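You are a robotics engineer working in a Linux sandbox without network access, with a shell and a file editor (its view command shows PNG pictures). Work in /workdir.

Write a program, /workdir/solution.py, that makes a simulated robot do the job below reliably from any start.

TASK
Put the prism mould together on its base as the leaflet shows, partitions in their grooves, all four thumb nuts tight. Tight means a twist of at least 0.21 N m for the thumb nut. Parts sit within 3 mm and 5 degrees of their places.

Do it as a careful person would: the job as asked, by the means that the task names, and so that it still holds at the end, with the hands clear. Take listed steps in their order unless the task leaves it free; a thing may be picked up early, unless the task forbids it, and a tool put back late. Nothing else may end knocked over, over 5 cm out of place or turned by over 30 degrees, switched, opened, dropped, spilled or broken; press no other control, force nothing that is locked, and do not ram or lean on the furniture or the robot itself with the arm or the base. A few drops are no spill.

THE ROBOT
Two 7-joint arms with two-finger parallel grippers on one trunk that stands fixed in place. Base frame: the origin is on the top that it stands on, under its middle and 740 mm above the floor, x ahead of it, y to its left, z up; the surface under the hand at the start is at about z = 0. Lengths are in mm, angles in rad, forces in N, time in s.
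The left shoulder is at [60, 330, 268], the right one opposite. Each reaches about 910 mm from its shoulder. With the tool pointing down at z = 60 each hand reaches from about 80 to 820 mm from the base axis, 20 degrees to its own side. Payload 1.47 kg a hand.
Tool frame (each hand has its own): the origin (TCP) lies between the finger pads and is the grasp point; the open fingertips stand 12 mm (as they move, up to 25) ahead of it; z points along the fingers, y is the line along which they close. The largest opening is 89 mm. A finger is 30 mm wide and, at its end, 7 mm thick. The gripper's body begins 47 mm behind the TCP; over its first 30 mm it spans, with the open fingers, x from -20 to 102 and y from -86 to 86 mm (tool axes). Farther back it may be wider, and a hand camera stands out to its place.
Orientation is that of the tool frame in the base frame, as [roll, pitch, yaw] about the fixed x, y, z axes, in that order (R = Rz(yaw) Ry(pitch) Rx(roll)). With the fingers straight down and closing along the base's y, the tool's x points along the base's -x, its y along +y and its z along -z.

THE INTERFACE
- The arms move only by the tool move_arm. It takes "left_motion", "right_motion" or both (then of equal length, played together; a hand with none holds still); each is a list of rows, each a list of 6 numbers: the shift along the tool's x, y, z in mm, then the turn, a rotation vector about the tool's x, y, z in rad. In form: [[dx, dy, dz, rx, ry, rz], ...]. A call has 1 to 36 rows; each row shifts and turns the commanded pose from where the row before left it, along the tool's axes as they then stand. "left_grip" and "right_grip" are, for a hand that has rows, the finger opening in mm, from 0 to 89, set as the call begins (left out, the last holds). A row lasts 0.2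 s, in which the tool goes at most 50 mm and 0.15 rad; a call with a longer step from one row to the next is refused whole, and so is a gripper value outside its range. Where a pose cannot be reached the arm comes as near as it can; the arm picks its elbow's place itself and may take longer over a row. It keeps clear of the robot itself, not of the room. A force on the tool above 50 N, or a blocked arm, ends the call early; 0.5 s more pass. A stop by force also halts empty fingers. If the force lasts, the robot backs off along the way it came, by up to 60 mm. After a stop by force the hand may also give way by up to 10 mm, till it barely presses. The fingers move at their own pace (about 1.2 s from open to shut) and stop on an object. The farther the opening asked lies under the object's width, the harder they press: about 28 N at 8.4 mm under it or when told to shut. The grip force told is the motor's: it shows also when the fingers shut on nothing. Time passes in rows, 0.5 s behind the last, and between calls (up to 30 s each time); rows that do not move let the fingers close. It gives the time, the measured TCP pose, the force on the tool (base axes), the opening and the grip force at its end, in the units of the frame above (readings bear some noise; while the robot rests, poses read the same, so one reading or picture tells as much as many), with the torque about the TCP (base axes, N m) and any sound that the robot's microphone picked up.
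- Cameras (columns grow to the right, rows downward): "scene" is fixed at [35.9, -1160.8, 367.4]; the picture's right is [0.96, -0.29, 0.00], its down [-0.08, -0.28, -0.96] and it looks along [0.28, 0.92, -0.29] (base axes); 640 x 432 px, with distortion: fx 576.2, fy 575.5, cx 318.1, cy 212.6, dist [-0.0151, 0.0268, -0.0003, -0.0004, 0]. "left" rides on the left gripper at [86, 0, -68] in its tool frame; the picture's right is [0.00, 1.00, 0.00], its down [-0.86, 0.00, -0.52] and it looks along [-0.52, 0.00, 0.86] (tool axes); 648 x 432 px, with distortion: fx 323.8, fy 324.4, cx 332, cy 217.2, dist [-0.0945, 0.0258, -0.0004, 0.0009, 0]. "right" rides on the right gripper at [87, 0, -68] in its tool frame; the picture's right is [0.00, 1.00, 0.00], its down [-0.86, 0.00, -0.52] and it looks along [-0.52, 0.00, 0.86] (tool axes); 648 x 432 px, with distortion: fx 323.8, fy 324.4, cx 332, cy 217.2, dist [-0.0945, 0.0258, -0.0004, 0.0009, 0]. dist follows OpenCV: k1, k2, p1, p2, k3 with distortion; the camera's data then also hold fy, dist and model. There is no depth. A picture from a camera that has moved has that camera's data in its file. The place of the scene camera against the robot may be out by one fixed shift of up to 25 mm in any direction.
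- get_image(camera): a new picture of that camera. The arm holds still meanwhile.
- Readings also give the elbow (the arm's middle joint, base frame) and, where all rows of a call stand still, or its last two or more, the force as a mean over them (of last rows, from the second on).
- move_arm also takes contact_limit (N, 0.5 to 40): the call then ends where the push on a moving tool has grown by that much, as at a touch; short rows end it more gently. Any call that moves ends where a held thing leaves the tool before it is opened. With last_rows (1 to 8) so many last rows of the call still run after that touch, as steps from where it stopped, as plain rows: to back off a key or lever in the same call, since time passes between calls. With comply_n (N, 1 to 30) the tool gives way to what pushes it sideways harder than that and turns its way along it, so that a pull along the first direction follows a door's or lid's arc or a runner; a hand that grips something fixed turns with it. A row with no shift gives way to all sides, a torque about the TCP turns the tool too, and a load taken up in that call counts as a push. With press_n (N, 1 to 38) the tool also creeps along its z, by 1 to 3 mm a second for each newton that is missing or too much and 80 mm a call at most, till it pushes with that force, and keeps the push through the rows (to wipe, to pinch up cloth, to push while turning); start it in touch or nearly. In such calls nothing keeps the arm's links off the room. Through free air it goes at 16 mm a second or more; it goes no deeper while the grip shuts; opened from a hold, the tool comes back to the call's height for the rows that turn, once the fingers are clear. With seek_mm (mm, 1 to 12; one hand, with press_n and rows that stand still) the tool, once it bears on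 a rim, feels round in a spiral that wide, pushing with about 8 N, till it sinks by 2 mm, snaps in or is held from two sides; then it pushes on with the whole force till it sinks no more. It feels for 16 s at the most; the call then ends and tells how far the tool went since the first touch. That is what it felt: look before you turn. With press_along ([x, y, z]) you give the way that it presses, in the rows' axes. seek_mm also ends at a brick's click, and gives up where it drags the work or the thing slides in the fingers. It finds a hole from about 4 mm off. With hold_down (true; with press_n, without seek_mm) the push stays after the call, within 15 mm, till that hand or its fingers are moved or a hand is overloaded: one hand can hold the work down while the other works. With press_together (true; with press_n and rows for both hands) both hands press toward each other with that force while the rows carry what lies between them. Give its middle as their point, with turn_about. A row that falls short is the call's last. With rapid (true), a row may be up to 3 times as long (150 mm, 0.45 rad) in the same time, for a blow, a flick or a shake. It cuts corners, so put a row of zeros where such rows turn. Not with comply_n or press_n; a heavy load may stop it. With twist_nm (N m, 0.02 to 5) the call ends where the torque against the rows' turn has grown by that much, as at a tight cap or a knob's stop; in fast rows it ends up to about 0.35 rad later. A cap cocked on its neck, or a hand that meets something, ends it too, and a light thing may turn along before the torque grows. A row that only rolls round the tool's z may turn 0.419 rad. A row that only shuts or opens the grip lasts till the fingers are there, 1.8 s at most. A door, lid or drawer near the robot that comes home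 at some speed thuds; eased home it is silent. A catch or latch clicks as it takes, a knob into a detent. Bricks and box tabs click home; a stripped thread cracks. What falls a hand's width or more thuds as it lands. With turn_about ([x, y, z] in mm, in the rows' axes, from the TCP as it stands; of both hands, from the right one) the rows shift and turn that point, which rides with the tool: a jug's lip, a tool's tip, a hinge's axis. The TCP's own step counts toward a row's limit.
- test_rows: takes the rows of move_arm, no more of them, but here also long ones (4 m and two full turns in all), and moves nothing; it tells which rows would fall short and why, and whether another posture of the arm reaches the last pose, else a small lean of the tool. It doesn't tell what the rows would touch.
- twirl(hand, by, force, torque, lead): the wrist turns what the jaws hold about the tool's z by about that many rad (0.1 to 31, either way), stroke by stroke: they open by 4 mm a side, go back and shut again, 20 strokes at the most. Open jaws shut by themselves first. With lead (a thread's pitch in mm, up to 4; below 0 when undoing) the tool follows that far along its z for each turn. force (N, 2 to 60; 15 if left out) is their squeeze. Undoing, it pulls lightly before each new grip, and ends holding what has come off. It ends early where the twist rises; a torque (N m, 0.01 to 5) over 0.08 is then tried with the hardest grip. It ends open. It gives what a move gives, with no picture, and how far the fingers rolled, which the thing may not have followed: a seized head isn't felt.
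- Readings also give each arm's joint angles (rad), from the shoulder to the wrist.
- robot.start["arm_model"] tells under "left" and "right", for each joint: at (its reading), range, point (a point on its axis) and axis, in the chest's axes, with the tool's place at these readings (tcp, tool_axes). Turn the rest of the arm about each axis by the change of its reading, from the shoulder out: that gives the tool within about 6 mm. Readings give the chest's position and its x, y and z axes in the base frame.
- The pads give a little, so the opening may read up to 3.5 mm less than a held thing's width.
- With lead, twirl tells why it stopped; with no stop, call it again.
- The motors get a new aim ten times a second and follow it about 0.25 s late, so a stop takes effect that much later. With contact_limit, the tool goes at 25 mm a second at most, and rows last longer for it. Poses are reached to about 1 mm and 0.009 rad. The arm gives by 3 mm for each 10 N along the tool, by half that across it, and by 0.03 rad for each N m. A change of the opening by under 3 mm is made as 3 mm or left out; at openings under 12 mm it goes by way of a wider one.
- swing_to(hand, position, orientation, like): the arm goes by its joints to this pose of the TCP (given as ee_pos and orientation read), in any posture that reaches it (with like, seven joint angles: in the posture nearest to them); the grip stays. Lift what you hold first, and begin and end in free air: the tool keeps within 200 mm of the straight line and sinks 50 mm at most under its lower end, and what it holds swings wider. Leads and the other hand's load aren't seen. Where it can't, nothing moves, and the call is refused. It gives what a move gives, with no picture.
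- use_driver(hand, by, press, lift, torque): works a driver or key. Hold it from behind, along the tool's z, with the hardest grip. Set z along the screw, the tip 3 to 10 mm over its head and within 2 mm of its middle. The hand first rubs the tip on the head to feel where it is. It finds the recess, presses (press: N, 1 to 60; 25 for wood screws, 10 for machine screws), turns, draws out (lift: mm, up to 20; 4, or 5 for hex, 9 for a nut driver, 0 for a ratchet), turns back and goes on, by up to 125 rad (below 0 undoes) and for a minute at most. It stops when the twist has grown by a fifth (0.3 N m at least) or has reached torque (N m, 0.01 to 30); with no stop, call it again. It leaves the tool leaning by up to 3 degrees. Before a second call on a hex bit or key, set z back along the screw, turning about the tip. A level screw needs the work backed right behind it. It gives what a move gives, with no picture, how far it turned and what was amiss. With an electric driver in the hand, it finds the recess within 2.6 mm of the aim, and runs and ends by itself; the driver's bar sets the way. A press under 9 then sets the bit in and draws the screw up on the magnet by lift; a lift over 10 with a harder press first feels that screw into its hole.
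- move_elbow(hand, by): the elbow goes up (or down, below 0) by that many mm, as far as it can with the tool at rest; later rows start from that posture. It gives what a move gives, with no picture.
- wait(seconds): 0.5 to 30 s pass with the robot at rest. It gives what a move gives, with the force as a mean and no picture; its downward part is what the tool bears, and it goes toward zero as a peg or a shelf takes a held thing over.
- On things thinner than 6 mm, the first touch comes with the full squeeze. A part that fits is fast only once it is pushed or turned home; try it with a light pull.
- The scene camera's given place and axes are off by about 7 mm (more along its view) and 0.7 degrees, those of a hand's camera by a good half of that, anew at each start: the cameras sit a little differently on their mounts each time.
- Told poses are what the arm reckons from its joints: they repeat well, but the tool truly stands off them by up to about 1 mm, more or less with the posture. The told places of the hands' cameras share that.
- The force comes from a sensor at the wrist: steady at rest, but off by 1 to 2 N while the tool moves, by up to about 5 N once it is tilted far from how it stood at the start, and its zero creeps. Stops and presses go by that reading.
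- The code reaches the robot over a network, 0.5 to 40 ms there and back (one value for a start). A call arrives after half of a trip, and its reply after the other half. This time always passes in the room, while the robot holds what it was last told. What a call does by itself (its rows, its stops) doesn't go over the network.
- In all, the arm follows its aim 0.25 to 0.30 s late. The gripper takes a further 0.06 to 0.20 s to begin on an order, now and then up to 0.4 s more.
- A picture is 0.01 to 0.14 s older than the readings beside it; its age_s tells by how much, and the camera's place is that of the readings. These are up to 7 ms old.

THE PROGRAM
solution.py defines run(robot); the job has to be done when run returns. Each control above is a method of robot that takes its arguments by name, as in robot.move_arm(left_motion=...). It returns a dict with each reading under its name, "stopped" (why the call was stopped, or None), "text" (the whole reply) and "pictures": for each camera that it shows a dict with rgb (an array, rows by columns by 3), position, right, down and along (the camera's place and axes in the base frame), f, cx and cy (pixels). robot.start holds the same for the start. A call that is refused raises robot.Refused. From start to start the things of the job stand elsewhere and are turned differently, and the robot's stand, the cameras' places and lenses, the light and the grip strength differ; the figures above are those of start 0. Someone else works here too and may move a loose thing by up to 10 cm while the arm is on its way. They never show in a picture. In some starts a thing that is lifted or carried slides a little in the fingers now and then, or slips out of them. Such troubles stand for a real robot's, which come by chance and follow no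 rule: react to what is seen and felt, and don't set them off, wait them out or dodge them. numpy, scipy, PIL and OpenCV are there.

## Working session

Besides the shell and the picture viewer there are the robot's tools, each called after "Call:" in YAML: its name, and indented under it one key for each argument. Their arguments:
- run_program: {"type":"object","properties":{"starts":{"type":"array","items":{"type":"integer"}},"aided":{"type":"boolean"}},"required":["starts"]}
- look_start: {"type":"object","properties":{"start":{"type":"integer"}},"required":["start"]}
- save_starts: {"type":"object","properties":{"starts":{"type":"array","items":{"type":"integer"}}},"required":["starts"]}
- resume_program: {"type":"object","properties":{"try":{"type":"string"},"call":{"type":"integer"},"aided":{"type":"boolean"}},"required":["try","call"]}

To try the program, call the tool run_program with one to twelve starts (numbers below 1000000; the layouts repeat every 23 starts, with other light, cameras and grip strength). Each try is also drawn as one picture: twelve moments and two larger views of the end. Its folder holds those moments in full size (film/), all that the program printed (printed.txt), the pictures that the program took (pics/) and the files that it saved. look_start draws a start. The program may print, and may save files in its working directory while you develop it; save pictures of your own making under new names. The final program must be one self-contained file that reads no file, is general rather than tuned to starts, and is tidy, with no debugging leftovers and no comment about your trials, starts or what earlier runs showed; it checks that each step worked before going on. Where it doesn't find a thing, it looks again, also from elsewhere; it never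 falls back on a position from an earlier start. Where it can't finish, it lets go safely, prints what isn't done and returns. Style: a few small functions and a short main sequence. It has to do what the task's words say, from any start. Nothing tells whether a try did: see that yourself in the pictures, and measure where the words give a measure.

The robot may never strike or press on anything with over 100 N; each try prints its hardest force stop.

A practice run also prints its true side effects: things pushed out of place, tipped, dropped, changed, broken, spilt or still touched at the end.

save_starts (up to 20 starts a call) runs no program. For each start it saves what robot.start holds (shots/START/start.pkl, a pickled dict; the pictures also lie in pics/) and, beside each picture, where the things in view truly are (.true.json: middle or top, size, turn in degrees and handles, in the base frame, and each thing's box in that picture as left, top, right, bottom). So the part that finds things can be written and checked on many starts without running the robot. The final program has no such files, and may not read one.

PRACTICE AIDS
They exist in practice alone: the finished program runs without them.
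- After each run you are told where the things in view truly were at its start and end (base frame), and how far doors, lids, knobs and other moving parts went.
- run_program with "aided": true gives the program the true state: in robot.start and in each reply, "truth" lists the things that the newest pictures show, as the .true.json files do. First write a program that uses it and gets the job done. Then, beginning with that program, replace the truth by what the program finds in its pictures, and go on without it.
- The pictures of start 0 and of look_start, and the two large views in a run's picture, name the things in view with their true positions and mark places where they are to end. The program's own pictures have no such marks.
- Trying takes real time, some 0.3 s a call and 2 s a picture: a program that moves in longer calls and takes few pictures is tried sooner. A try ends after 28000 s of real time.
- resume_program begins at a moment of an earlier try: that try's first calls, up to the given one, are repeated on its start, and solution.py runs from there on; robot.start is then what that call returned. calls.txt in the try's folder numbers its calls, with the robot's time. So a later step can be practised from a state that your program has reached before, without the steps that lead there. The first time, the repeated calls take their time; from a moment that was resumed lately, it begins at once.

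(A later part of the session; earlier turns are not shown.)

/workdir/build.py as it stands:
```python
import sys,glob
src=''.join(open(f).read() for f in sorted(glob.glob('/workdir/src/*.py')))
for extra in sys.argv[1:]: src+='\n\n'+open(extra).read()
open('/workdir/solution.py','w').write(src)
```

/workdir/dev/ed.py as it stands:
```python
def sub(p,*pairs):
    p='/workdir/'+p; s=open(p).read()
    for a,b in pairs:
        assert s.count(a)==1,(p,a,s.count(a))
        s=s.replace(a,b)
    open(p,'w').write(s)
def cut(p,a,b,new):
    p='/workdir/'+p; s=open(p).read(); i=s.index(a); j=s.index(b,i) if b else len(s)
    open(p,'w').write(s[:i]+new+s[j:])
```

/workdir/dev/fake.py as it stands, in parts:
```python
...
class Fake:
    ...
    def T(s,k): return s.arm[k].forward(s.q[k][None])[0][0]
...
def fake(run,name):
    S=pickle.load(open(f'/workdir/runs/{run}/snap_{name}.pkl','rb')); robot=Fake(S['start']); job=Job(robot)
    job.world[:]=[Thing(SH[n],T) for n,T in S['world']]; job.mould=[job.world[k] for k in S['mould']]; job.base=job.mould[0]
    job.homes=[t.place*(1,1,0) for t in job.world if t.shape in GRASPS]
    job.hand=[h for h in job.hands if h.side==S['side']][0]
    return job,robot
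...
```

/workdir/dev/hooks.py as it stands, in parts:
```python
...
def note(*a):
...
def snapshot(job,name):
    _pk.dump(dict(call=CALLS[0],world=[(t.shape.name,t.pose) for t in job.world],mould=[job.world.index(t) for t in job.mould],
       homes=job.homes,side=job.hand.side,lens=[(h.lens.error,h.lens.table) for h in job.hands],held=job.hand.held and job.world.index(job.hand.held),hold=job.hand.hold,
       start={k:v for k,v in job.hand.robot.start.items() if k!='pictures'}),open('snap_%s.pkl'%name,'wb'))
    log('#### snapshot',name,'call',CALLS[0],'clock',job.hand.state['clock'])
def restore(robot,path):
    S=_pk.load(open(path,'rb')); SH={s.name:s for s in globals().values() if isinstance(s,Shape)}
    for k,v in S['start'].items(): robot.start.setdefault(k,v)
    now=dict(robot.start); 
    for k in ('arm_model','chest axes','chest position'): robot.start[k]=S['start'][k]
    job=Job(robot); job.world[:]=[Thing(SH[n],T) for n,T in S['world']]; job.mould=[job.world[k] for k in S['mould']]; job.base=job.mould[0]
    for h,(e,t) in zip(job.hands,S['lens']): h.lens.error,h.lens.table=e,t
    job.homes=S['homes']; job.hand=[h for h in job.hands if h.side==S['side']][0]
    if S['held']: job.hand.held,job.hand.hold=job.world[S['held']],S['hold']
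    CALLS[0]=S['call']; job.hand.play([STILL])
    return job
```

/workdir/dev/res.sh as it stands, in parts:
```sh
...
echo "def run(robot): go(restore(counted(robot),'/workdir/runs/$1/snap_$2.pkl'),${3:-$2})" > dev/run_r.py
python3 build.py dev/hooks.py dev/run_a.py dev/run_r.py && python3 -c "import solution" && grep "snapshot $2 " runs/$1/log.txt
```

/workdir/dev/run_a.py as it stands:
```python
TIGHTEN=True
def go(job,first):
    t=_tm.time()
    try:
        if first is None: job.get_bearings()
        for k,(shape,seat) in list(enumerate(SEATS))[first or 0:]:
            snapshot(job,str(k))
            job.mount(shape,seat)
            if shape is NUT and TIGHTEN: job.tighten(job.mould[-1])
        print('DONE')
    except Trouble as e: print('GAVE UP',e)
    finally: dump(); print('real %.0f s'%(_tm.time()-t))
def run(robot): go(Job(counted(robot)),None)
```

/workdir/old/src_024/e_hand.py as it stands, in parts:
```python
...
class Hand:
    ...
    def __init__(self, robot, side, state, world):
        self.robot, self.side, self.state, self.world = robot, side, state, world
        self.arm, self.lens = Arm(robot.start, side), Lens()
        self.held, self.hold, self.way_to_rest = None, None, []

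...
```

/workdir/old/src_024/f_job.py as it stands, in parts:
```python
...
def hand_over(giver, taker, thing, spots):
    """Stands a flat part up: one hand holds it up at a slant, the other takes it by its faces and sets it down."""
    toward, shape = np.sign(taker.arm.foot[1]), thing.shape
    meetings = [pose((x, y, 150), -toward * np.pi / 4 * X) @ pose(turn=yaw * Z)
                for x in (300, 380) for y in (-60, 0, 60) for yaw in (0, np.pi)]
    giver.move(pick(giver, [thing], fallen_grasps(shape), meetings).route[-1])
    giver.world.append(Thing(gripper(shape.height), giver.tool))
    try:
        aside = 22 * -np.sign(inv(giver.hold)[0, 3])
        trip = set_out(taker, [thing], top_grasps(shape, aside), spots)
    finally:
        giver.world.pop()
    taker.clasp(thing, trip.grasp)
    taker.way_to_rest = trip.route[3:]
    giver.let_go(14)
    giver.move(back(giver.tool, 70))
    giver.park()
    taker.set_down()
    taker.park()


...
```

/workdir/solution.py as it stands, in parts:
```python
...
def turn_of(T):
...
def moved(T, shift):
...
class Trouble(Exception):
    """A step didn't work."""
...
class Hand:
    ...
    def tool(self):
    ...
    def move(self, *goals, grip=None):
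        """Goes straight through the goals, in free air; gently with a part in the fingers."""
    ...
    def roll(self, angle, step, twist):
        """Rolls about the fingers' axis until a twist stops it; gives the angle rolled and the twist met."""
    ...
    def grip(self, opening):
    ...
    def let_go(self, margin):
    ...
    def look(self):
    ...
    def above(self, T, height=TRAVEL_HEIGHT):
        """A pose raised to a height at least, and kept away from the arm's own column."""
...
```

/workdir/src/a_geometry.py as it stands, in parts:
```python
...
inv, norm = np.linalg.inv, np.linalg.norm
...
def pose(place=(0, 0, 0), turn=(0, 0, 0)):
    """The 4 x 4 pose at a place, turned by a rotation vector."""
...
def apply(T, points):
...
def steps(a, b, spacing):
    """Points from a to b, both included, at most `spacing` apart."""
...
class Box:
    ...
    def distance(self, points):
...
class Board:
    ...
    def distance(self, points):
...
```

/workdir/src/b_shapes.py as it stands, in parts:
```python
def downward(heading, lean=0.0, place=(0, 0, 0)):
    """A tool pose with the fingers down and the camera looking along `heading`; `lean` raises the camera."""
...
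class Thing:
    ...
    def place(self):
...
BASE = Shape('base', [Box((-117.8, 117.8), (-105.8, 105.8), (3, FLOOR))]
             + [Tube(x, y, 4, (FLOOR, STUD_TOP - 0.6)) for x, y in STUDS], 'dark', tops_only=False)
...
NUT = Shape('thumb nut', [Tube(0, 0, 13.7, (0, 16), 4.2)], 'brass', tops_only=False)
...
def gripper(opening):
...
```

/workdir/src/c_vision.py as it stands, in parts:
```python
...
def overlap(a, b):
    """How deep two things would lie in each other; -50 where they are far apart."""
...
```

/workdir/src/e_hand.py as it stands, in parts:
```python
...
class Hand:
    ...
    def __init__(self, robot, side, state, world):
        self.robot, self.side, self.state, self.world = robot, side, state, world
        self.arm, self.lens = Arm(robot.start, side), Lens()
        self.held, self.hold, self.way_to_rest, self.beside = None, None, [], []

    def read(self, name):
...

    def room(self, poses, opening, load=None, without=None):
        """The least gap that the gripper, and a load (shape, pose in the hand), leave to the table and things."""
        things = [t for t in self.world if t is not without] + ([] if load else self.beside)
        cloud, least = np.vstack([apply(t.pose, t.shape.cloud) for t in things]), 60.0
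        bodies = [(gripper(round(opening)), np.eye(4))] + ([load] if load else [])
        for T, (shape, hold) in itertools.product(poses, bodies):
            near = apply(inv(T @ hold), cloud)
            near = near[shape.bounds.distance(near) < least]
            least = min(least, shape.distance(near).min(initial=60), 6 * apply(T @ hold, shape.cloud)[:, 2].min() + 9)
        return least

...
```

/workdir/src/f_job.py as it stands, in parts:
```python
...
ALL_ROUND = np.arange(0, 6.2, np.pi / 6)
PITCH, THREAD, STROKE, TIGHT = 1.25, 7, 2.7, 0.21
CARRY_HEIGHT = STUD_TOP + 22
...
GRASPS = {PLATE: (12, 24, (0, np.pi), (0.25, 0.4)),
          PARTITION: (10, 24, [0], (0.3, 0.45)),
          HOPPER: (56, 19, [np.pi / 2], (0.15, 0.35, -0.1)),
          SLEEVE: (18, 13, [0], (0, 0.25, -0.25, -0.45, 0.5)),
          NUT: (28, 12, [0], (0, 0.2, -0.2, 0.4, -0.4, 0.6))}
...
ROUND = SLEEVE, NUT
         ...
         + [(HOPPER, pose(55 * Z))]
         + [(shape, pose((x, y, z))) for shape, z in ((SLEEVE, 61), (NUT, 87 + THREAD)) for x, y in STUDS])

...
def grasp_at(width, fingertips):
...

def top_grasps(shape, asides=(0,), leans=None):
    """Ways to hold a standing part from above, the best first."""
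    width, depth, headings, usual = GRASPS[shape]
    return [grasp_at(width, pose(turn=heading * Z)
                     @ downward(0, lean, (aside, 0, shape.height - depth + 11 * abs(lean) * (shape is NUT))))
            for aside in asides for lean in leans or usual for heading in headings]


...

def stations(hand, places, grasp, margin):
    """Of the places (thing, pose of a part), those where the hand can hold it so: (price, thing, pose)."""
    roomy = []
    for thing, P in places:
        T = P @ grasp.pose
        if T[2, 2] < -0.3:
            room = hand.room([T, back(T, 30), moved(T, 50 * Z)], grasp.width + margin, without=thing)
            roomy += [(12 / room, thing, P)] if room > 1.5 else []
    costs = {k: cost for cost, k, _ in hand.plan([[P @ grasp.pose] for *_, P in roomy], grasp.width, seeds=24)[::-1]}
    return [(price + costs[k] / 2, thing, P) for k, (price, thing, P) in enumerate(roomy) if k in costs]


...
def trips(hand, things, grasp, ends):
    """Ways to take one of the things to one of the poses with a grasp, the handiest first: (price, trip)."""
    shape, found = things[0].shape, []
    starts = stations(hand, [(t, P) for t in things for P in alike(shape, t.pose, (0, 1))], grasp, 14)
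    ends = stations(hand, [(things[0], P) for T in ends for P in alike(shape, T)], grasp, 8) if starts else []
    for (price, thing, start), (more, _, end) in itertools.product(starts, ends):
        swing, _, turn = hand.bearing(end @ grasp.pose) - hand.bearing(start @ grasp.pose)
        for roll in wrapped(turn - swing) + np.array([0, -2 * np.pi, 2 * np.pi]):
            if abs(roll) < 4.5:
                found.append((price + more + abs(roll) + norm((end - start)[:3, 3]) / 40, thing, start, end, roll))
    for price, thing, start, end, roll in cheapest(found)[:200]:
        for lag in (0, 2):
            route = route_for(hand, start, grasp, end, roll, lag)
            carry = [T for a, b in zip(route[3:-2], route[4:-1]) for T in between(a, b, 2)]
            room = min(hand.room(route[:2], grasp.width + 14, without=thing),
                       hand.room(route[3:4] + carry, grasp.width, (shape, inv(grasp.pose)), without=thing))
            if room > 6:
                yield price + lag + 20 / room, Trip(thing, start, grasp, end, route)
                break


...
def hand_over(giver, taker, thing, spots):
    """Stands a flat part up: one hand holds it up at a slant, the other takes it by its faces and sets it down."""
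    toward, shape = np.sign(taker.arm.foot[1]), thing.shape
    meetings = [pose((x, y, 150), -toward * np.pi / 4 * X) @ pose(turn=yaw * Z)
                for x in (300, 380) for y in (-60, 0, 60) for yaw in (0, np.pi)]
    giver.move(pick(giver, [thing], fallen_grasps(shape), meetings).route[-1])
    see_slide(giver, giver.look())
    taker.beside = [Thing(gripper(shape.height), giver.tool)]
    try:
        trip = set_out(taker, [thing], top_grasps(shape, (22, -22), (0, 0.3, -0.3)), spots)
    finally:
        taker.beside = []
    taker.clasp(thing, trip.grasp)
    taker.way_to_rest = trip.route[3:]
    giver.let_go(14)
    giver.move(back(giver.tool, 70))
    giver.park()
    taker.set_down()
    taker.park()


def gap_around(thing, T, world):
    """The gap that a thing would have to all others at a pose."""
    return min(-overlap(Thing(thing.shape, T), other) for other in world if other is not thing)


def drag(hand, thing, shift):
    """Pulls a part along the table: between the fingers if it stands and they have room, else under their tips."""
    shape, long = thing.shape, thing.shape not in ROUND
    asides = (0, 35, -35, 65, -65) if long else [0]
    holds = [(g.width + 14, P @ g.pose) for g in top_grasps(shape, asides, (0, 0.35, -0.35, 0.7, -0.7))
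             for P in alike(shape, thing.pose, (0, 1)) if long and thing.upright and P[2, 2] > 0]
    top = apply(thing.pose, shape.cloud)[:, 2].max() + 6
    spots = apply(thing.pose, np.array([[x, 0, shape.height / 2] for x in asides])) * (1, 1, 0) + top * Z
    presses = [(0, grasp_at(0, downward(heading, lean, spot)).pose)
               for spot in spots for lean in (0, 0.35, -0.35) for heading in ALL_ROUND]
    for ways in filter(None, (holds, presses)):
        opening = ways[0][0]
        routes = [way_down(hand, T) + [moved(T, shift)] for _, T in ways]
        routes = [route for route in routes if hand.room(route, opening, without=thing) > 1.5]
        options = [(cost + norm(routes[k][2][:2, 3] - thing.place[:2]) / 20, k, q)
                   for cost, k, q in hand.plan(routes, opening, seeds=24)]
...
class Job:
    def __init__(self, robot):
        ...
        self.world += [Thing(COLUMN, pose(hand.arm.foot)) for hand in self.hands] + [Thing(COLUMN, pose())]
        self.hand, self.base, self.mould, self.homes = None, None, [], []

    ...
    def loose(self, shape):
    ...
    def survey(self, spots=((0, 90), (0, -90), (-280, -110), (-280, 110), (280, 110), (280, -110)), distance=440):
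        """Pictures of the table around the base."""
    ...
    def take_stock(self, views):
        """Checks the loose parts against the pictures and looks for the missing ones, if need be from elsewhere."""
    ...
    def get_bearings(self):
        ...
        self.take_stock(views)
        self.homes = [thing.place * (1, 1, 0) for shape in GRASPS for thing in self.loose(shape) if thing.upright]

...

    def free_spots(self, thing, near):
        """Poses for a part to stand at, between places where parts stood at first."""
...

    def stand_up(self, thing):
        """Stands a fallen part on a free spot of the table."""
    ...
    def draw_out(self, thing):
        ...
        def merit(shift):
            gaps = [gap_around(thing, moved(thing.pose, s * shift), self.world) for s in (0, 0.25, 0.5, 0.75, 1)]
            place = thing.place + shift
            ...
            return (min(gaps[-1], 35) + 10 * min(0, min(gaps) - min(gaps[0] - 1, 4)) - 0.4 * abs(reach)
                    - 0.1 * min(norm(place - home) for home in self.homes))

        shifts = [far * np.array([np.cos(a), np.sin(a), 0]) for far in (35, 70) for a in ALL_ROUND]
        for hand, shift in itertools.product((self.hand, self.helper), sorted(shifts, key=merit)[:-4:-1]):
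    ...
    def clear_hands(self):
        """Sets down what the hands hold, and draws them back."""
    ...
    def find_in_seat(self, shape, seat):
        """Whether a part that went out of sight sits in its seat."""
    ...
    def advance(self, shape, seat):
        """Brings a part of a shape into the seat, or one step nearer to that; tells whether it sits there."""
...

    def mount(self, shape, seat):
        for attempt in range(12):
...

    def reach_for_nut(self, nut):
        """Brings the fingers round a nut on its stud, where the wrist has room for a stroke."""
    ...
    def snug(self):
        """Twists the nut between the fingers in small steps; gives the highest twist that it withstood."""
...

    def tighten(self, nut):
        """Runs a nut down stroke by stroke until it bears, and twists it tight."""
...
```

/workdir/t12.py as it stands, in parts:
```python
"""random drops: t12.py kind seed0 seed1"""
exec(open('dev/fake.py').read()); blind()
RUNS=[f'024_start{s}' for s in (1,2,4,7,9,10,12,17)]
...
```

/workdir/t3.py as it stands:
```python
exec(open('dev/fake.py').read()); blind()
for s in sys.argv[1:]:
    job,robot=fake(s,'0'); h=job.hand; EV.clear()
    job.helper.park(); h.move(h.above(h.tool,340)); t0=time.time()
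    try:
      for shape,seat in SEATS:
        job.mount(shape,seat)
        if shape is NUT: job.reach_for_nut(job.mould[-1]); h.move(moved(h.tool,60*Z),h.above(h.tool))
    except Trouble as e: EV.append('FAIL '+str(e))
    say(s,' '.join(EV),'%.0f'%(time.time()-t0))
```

```bash
cd /workdir && python3 - <<'E'
exec(open('dev/ed.py').read())
sub('src/e_hand.py',('''        things = [t for t in self.world if t is not without] + ([] if load else self.beside)
        cloud, least = np.vstack([apply(t.pose, t.shape.cloud) for t in things]), 60.0
''','''        cloud, least = np.vstack([apply(t.pose, t.shape.cloud) for t in self.world if t not in without]), 60.0
'''),("load=None, without=None):","load=None, without=()):"),
("self.held, self.hold, self.way_to_rest, self.beside = None, None, [], []","self.held, self.hold, self.way_to_rest = None, None, []"))
sub('src/f_job.py',
("def stations(hand, places, grasp, margin):","def stations(hand, places, grasp, margin, gone=()):"),
("grasp.width + margin, without=thing)","grasp.width + margin, without=[thing, *gone])"),
("    shape, found = things[0].shape, []\n","    shape, found, givers = things[0].shape, [], [t for t in hand.world if t.shape.name == 'gripper']\n"),
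("grasp, 8) if starts else []","grasp, 8, givers) if starts else []"),
("grasp.width + 14, without=thing),","grasp.width + 14, without=[thing]),"),
("(shape, inv(grasp.pose)), without=thing))","(shape, inv(grasp.pose)), [thing, *givers]))"),
("opening, without=thing) > 1.5]","opening, without=[thing]) > 1.5]"),
("    taker.beside = [Thing(gripper(shape.height), giver.tool)]\n","    giver.world.append(Thing(gripper(shape.height), giver.tool))\n"),
("        taker.beside = []\n","        giver.world.pop()\n"),
('''def top_grasps(shape, asides=(0,), leans=None):
    """Ways to hold a standing part from above, the best first."""
    width, depth, headings, usual = GRASPS[shape]
    return [grasp_at(width, pose(turn=heading * Z)
                     @ downward(0, lean, (aside, 0, shape.height - depth + 11 * abs(lean) * (shape is NUT))))
            for aside in asides for lean in leans or usual for heading in headings]''',
'''def top_grasps(shape, asides=(0,), leans=None):
    """Ways to hold a standing part from above, the best first."""
    width, depth, headings, usual = GRASPS[shape]
    return [grasp_at(width, pose(turn=heading * Z)
                     @ downward(0, lean, (aside, 0, shape.height - deep * depth + 11 * abs(lean) * (shape is NUT))))
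            for deep in (1, 0.65) for aside in asides for lean in leans or usual for heading in headings]'''),
("for far in (35, 70) for a in ALL_ROUND]","for far in (35, 70, 140) for a in ALL_ROUND]"),
("for s in (0, 0.25, 0.5, 0.75, 1)]","for s in steps(0, 1, 10 / norm(shift))]"),
("- 0.1 * min(norm(place - home) for home in self.homes))","+ 0.5 * min(0, self.inside_yard(place)) - 0.03 * norm(shift))"),
("self.homes = [thing.place * (1, 1, 0) for shape in GRASPS for thing in self.loose(shape) if thing.upright]",
 "self.yard = cv2.convexHull(np.float32([t.place[:2] for t in self.world if t.shape in (BASE, *GRASPS)]))"),
("self.hand, self.base, self.mould, self.homes = None, None, [], []","self.hand, self.base, self.mould, self.yard = None, None, [], None"),
)
cut('src/f_job.py',"    def free_spots(","    def stand_up(",'''    def inside_yard(self, place):
        """How far a place lies within the part of the table on which the things of the job stood at first."""
        return cv2.pointPolygonTest(self.yard, place[:2].tolist(), True)

    def free_spots(self, thing, near):
        """Free poses for a part to stand at, the nearest to a place first."""
        places = near * (1, 1, 0) + np.mgrid[-300:301:25, -300:301:25, :1].reshape(3, -1).T
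        places = [p for p in places if self.inside_yard(p) > -20 and 240 < norm(p - self.hand.arm.foot) < 620]
        yaws, count = ([0], 8) if thing.shape in ROUND else (ALL_ROUND, 40)
        poses = (pose(place, yaw * Z) for place in sorted(places, key=lambda p: norm(p - near)) for yaw in yaws)
        return list(itertools.islice((T for T in poses if gap_around(thing, T, self.world) > 18), count))

''')
sub('src/f_job.py',("    return min(-overlap(Thing(thing.shape, T), other) for other in world if other is not thing)",
"""    near = [other for other in world if other.shape.bounds.distance(apply(inv(other.pose), T[:3, 3])) < 170]
    return min([50] + [-overlap(Thing(thing.shape, T), other) for other in near if other is not thing])"""))
sub('dev/fake.py',("job.homes=[t.place*(1,1,0) for t in job.world if t.shape in GRASPS]","job.yard=cv2.convexHull(np.float32([t.place[:2] for t in job.world if t.shape in (BASE,*GRASPS)]))"))
sub('dev/hooks.py',("homes=job.homes,","yard=job.yard,"),("job.homes=S['homes'];","job.yard=S['yard'] if 'yard' in S else cv2.convexHull(np.float32([p[:2] for p in S['homes']]));"))
E
(timeout 280 python3 t12.py e 0 14 > o1.txt 2>&1; timeout 280 python3 t12.py t 0 14 >> o1.txt 2>&1) & (timeout 200 python3 t12.py p 11 26 > o2.txt 2>&1; timeout 360 python3 t12.py s 0 16 >> o2.txt 2>&1); wait; cat o1.txt o2.txt | cut -c1-200
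```

```text
0 1 1 [ 107. -123.] gap 15  e0.00 e-0.30 e-0.25 7s
1 2 0 [156. -86.] gap 34  e0.00 e-0.30 e-0.25 7s
2 4 1 [ 217. -129.] gap 17  e0.00 e-0.30 e-0.25 5s
3 7 1 [ 155. -178.] gap 6  e-0.00 e-0.30 e-0.25 6s
4 9 1 [216. -78.] gap 18  e0.00 e-0.30 e-0.25 7s
5 10 1 [252. -93.] gap 14 up e-0.25 1s
6 12 0 [223. -99.] gap 2  e0.00 e-0.30 e-0.39 7s
7 17 1 [ 177. -148.] gap 28 up e-0.25 1s
8 1 1 [ 182. -160.] gap 27  e0.00 e-0.30 e-0.25 7s
9 2 0 [ 176. -287.] gap 5  drag0[  0. 140.] drag0[-35.  61.] e0.00 e-0.30 e-0.25 14s
10 4 1 [ 237. -114.] gap 30  e0.00 e-0.30 e-0.25 5s
11 7 0 [ 252. -115.] gap 26 up e-0.39 1s
12 9 1 [263. -55.] gap 3  e0.00 e-0.30 e-0.25 6s
13 10 1 [261. -52.] gap 26 up e-0.25 1s
0 1 14 [ 138. -522.] gap 50  t-0.88 t-0.20 5s
1 2 12 [ 279. -535.] gap 50  t-0.88 t0.20 4s
2 4 14 [  53. -471.] gap 50  t-0.88 t0.00 4s
3 7 14 [ 329. -585.] gap 50  t-0.88 t0.00 4s
4 9 13 [ 199. -568.] gap 50  t-0.88 t-0.20 5s
5 10 13 [ 165. -602.] gap 50  t-0.88 t0.00 5s
6 12 12 [ 225. -527.] gap 25  t-0.88 t-0.20 5s
7 17 14 [ 182. -669.] gap 50  t-0.88 t0.00 5s
8 1 13 [ 274. -567.] gap 50 up t0.00 3s
9 2 12 [ 109. -697.] gap 50  t-0.88 t-0.20 4s
10 4 14 [ 189. -508.] gap 13 up t0.20 2s
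11 7 11 [ 119. -557.] gap 3  drag0[140.   0.] t-0.88 t-0.20 4s
12 9 13 [ 179. -548.] gap 50  t-0.88 t-0.20 5s
13 10 14 [  79. -599.] gap 50  t-0.88 t-0.20 4s
11 7 2 [ 353. -223.] gap 4 up drag24[35.  0.] drag24[-35.   0.] drag24[35.  0.] drag24[-35.   0.] drag24[35.  0.] drag24[-35.   0.] drag24[35.  0.] drag24[-35.   0.] drag24[35.  0.] drag24[-35.   0.] 
12 9 4 [372. -15.] gap 48  p0.00 p-0.30 p-0.30 7s
13 10 5 [ 319. -210.] gap 10  p0.00 p-0.30 p-0.30 6s
14 12 2 [467.  12.] gap 50  p0.00 p-0.30 p-0.30 7s
15 17 5 [432.  -5.] gap 50  p0.00 p-0.30 p-0.30 7s
16 1 4 [333. -69.] gap 44  p0.00 p-0.30 p-0.30 7s
17 2 4 [344. -10.] gap 43  p0.00 p-0.30 p-0.30 6s
18 4 5 [420. -55.] gap 50  p0.00 p-0.30 p-0.30 6s
19 7 4 [ 371. -105.] gap 1  drag0[-18. -30.] p0.00 p-0.30 p-0.43 8s
20 9 5 [355.  36.] gap 50  p0.00 p-0.30 p-0.30 7s
21 10 3 [ 329. -186.] gap 16  p0.00 p-0.30 p-0.30 6s
22 12 5 [426. -93.] gap 16  p0.00 p-0.30 p-0.30 7s
23 17 2 [399. -88.] gap 24  p0.00 p-0.30 p-0.30 7s
24 1 3 [ 324. -205.] gap 22  p0.00 p-0.30 p-0.30 7s
25 2 4 [362. -64.] gap 1  drag0[-35. -61.] p0.00 p-0.30 p-0.30 8s
0 1 10 [ 411. -612.] gap 50  s-0.88 s0.00 4s
1 2 8 [ 491. -552.] gap 21  s-0.88 s-0.25 4s
2 4 10 [ 510. -389.] gap 11  FAIL 11s
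3 7 10 [ 540. -471.] gap 32  FAIL 11s
4 9 9 [ 640. -639.] gap 50  s-0.88 s0.00 5s
5 10 9 [ 564. -553.] gap 50  FAIL 10s
6 12 8 [ 417. -568.] gap 50  s-0.88 s-0.25 4s
7 17 10 [ 497. -601.] gap 32  s-0.88 s0.00 5s
8 1 9 [ 469. -631.] gap 50  s-0.88 s0.00 5s
9 2 8 [ 455. -616.] gap 50  s-0.88 s-0.25 4s
10 4 10 [ 439. -690.] gap 50 up s0.00 2s
11 7 7 [ 416. -518.] gap 15  drag0[ -0. -35.] s-0.94 s0.00 5s
12 9 9 [ 376. -468.] gap 15  s-0.88 s-0.25 5s
13 10 10 [ 412. -203.] gap 34  s-0.94 s0.00 3s
14 12 7 [ 437. -641.] gap 0  s-0.88 !the right hand didn't get there (blocked)@move<set_down<stand_up s0.00 6s
15 17 10 [ 505. -374.] gap 8  FAIL 13s
```

```bash
cd /workdir && python3 - <<'E'
exec(open('dev/ed.py').read())
cut('src/f_job.py',"    def mount(","    def reach_for_nut(",'''    def persist(self, step, tries, aim):
        """Repeats a step until it tells that it has worked; after a try that hasn't, the hands are cleared first."""
        for attempt in range(tries):
            try:
                if attempt:
                    self.clear_hands()
                if step(attempt > 0):
                    return self.hand.move(self.hand.above(self.hand.tool))
            except Trouble as trouble:
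                note('TROUBLE', trouble, self.hand.tool[:3, 3].round(), self.hand.state['clock'], self.hand.look() and '')
                print(trouble)
        raise Trouble(f'could not {aim}')

    def mount(self, shape, seat):
        def step(again):
            if again:
                self.take_stock(self.survey())
            return self.find_in_seat(shape, seat) or self.advance(shape, seat)

        self.persist(step, 12, f'put the {shape.name} in its place')

''')
cut('src/f_job.py',"    def tighten(",None,'''    def screw_down(self, nut):
        """Runs a nut down stroke by stroke until it bears, and twists it; tells whether it is down and tight."""
        hand, home = self.hand, self.base.place[2] + NUT_HOME
        self.reach_for_nut(nut)
        start, height, twist = hand.tool, nut.place[2], 0
        for _ in range(24):
            hand.grip(0)
            bears = hand.roll(STROKE, 10, 0.12)
            height -= turn_of(inv(start) @ hand.tool)[2] * PITCH / (2 * np.pi)
            note('stroke', bears, height - home, hand.read('wrist_force'), hand.read('moment')) if bears or height < home else None
            hand.let_go(9)
            sink = (max(height, home) - nut.place[2]) * Z
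            nut.pose, start = moved(nut.pose, sink), moved(start, sink)
            hand.move(start)
            if (bears or height < home - 1) and (twist := self.snug()) > 1.2 * TIGHT:
                break
        hand.move(moved(hand.tool, 60 * Z))
        return twist > 1.1 * TIGHT and height < home + 2

    def tighten(self, nut):
        self.persist(lambda again: self.screw_down(nut), 3, 'tighten the thumb nut')
''')
sub('src/f_job.py',("PITCH, THREAD, STROKE, TIGHT = 1.25, 7, 2.7, 0.21","NUT_ON, NUT_HOME, PITCH, STROKE, TIGHT = 94, 87, 1.25, 2.7, 0.21"),("(NUT, 87 + THREAD)","(NUT, NUT_ON)"))
E
python3 build.py dev/hooks.py dev/run_a.py && python3 -c "import solution" && python3 -m pyflakes solution.py 2>&1 | head; python3 t3.py 024_start12
```

```text
python3.13: No module named pyflakes
024_start12 e-0.39 e-0.25 !the right hand didn't get there (blocked)@move<pick<advance !the right hand didn't get there (blocked)@move<set_down<clear_hands !the right hand didn't get there (blocked)@move<clear_hands !the right hand didn't get there (blocked)@move<clear_hands !the right hand didn't get there (blocked)@move<clear_hands !the right hand didn't get there (blocked)@move<clear_hands !the right hand didn't get there (blocked)@move<clear_hands !the right hand didn't get there (blocked)@move<clear_hands !the right hand didn't get there (blocked)@move<clear_hands !the right hand didn't get there (blocked)@move<clear_hands !the right hand didn't get there (blocked)@move<clear_hands !the right hand didn't get there (blocked)@move<clear_hands FAIL could not put the end plate in its place 3
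```

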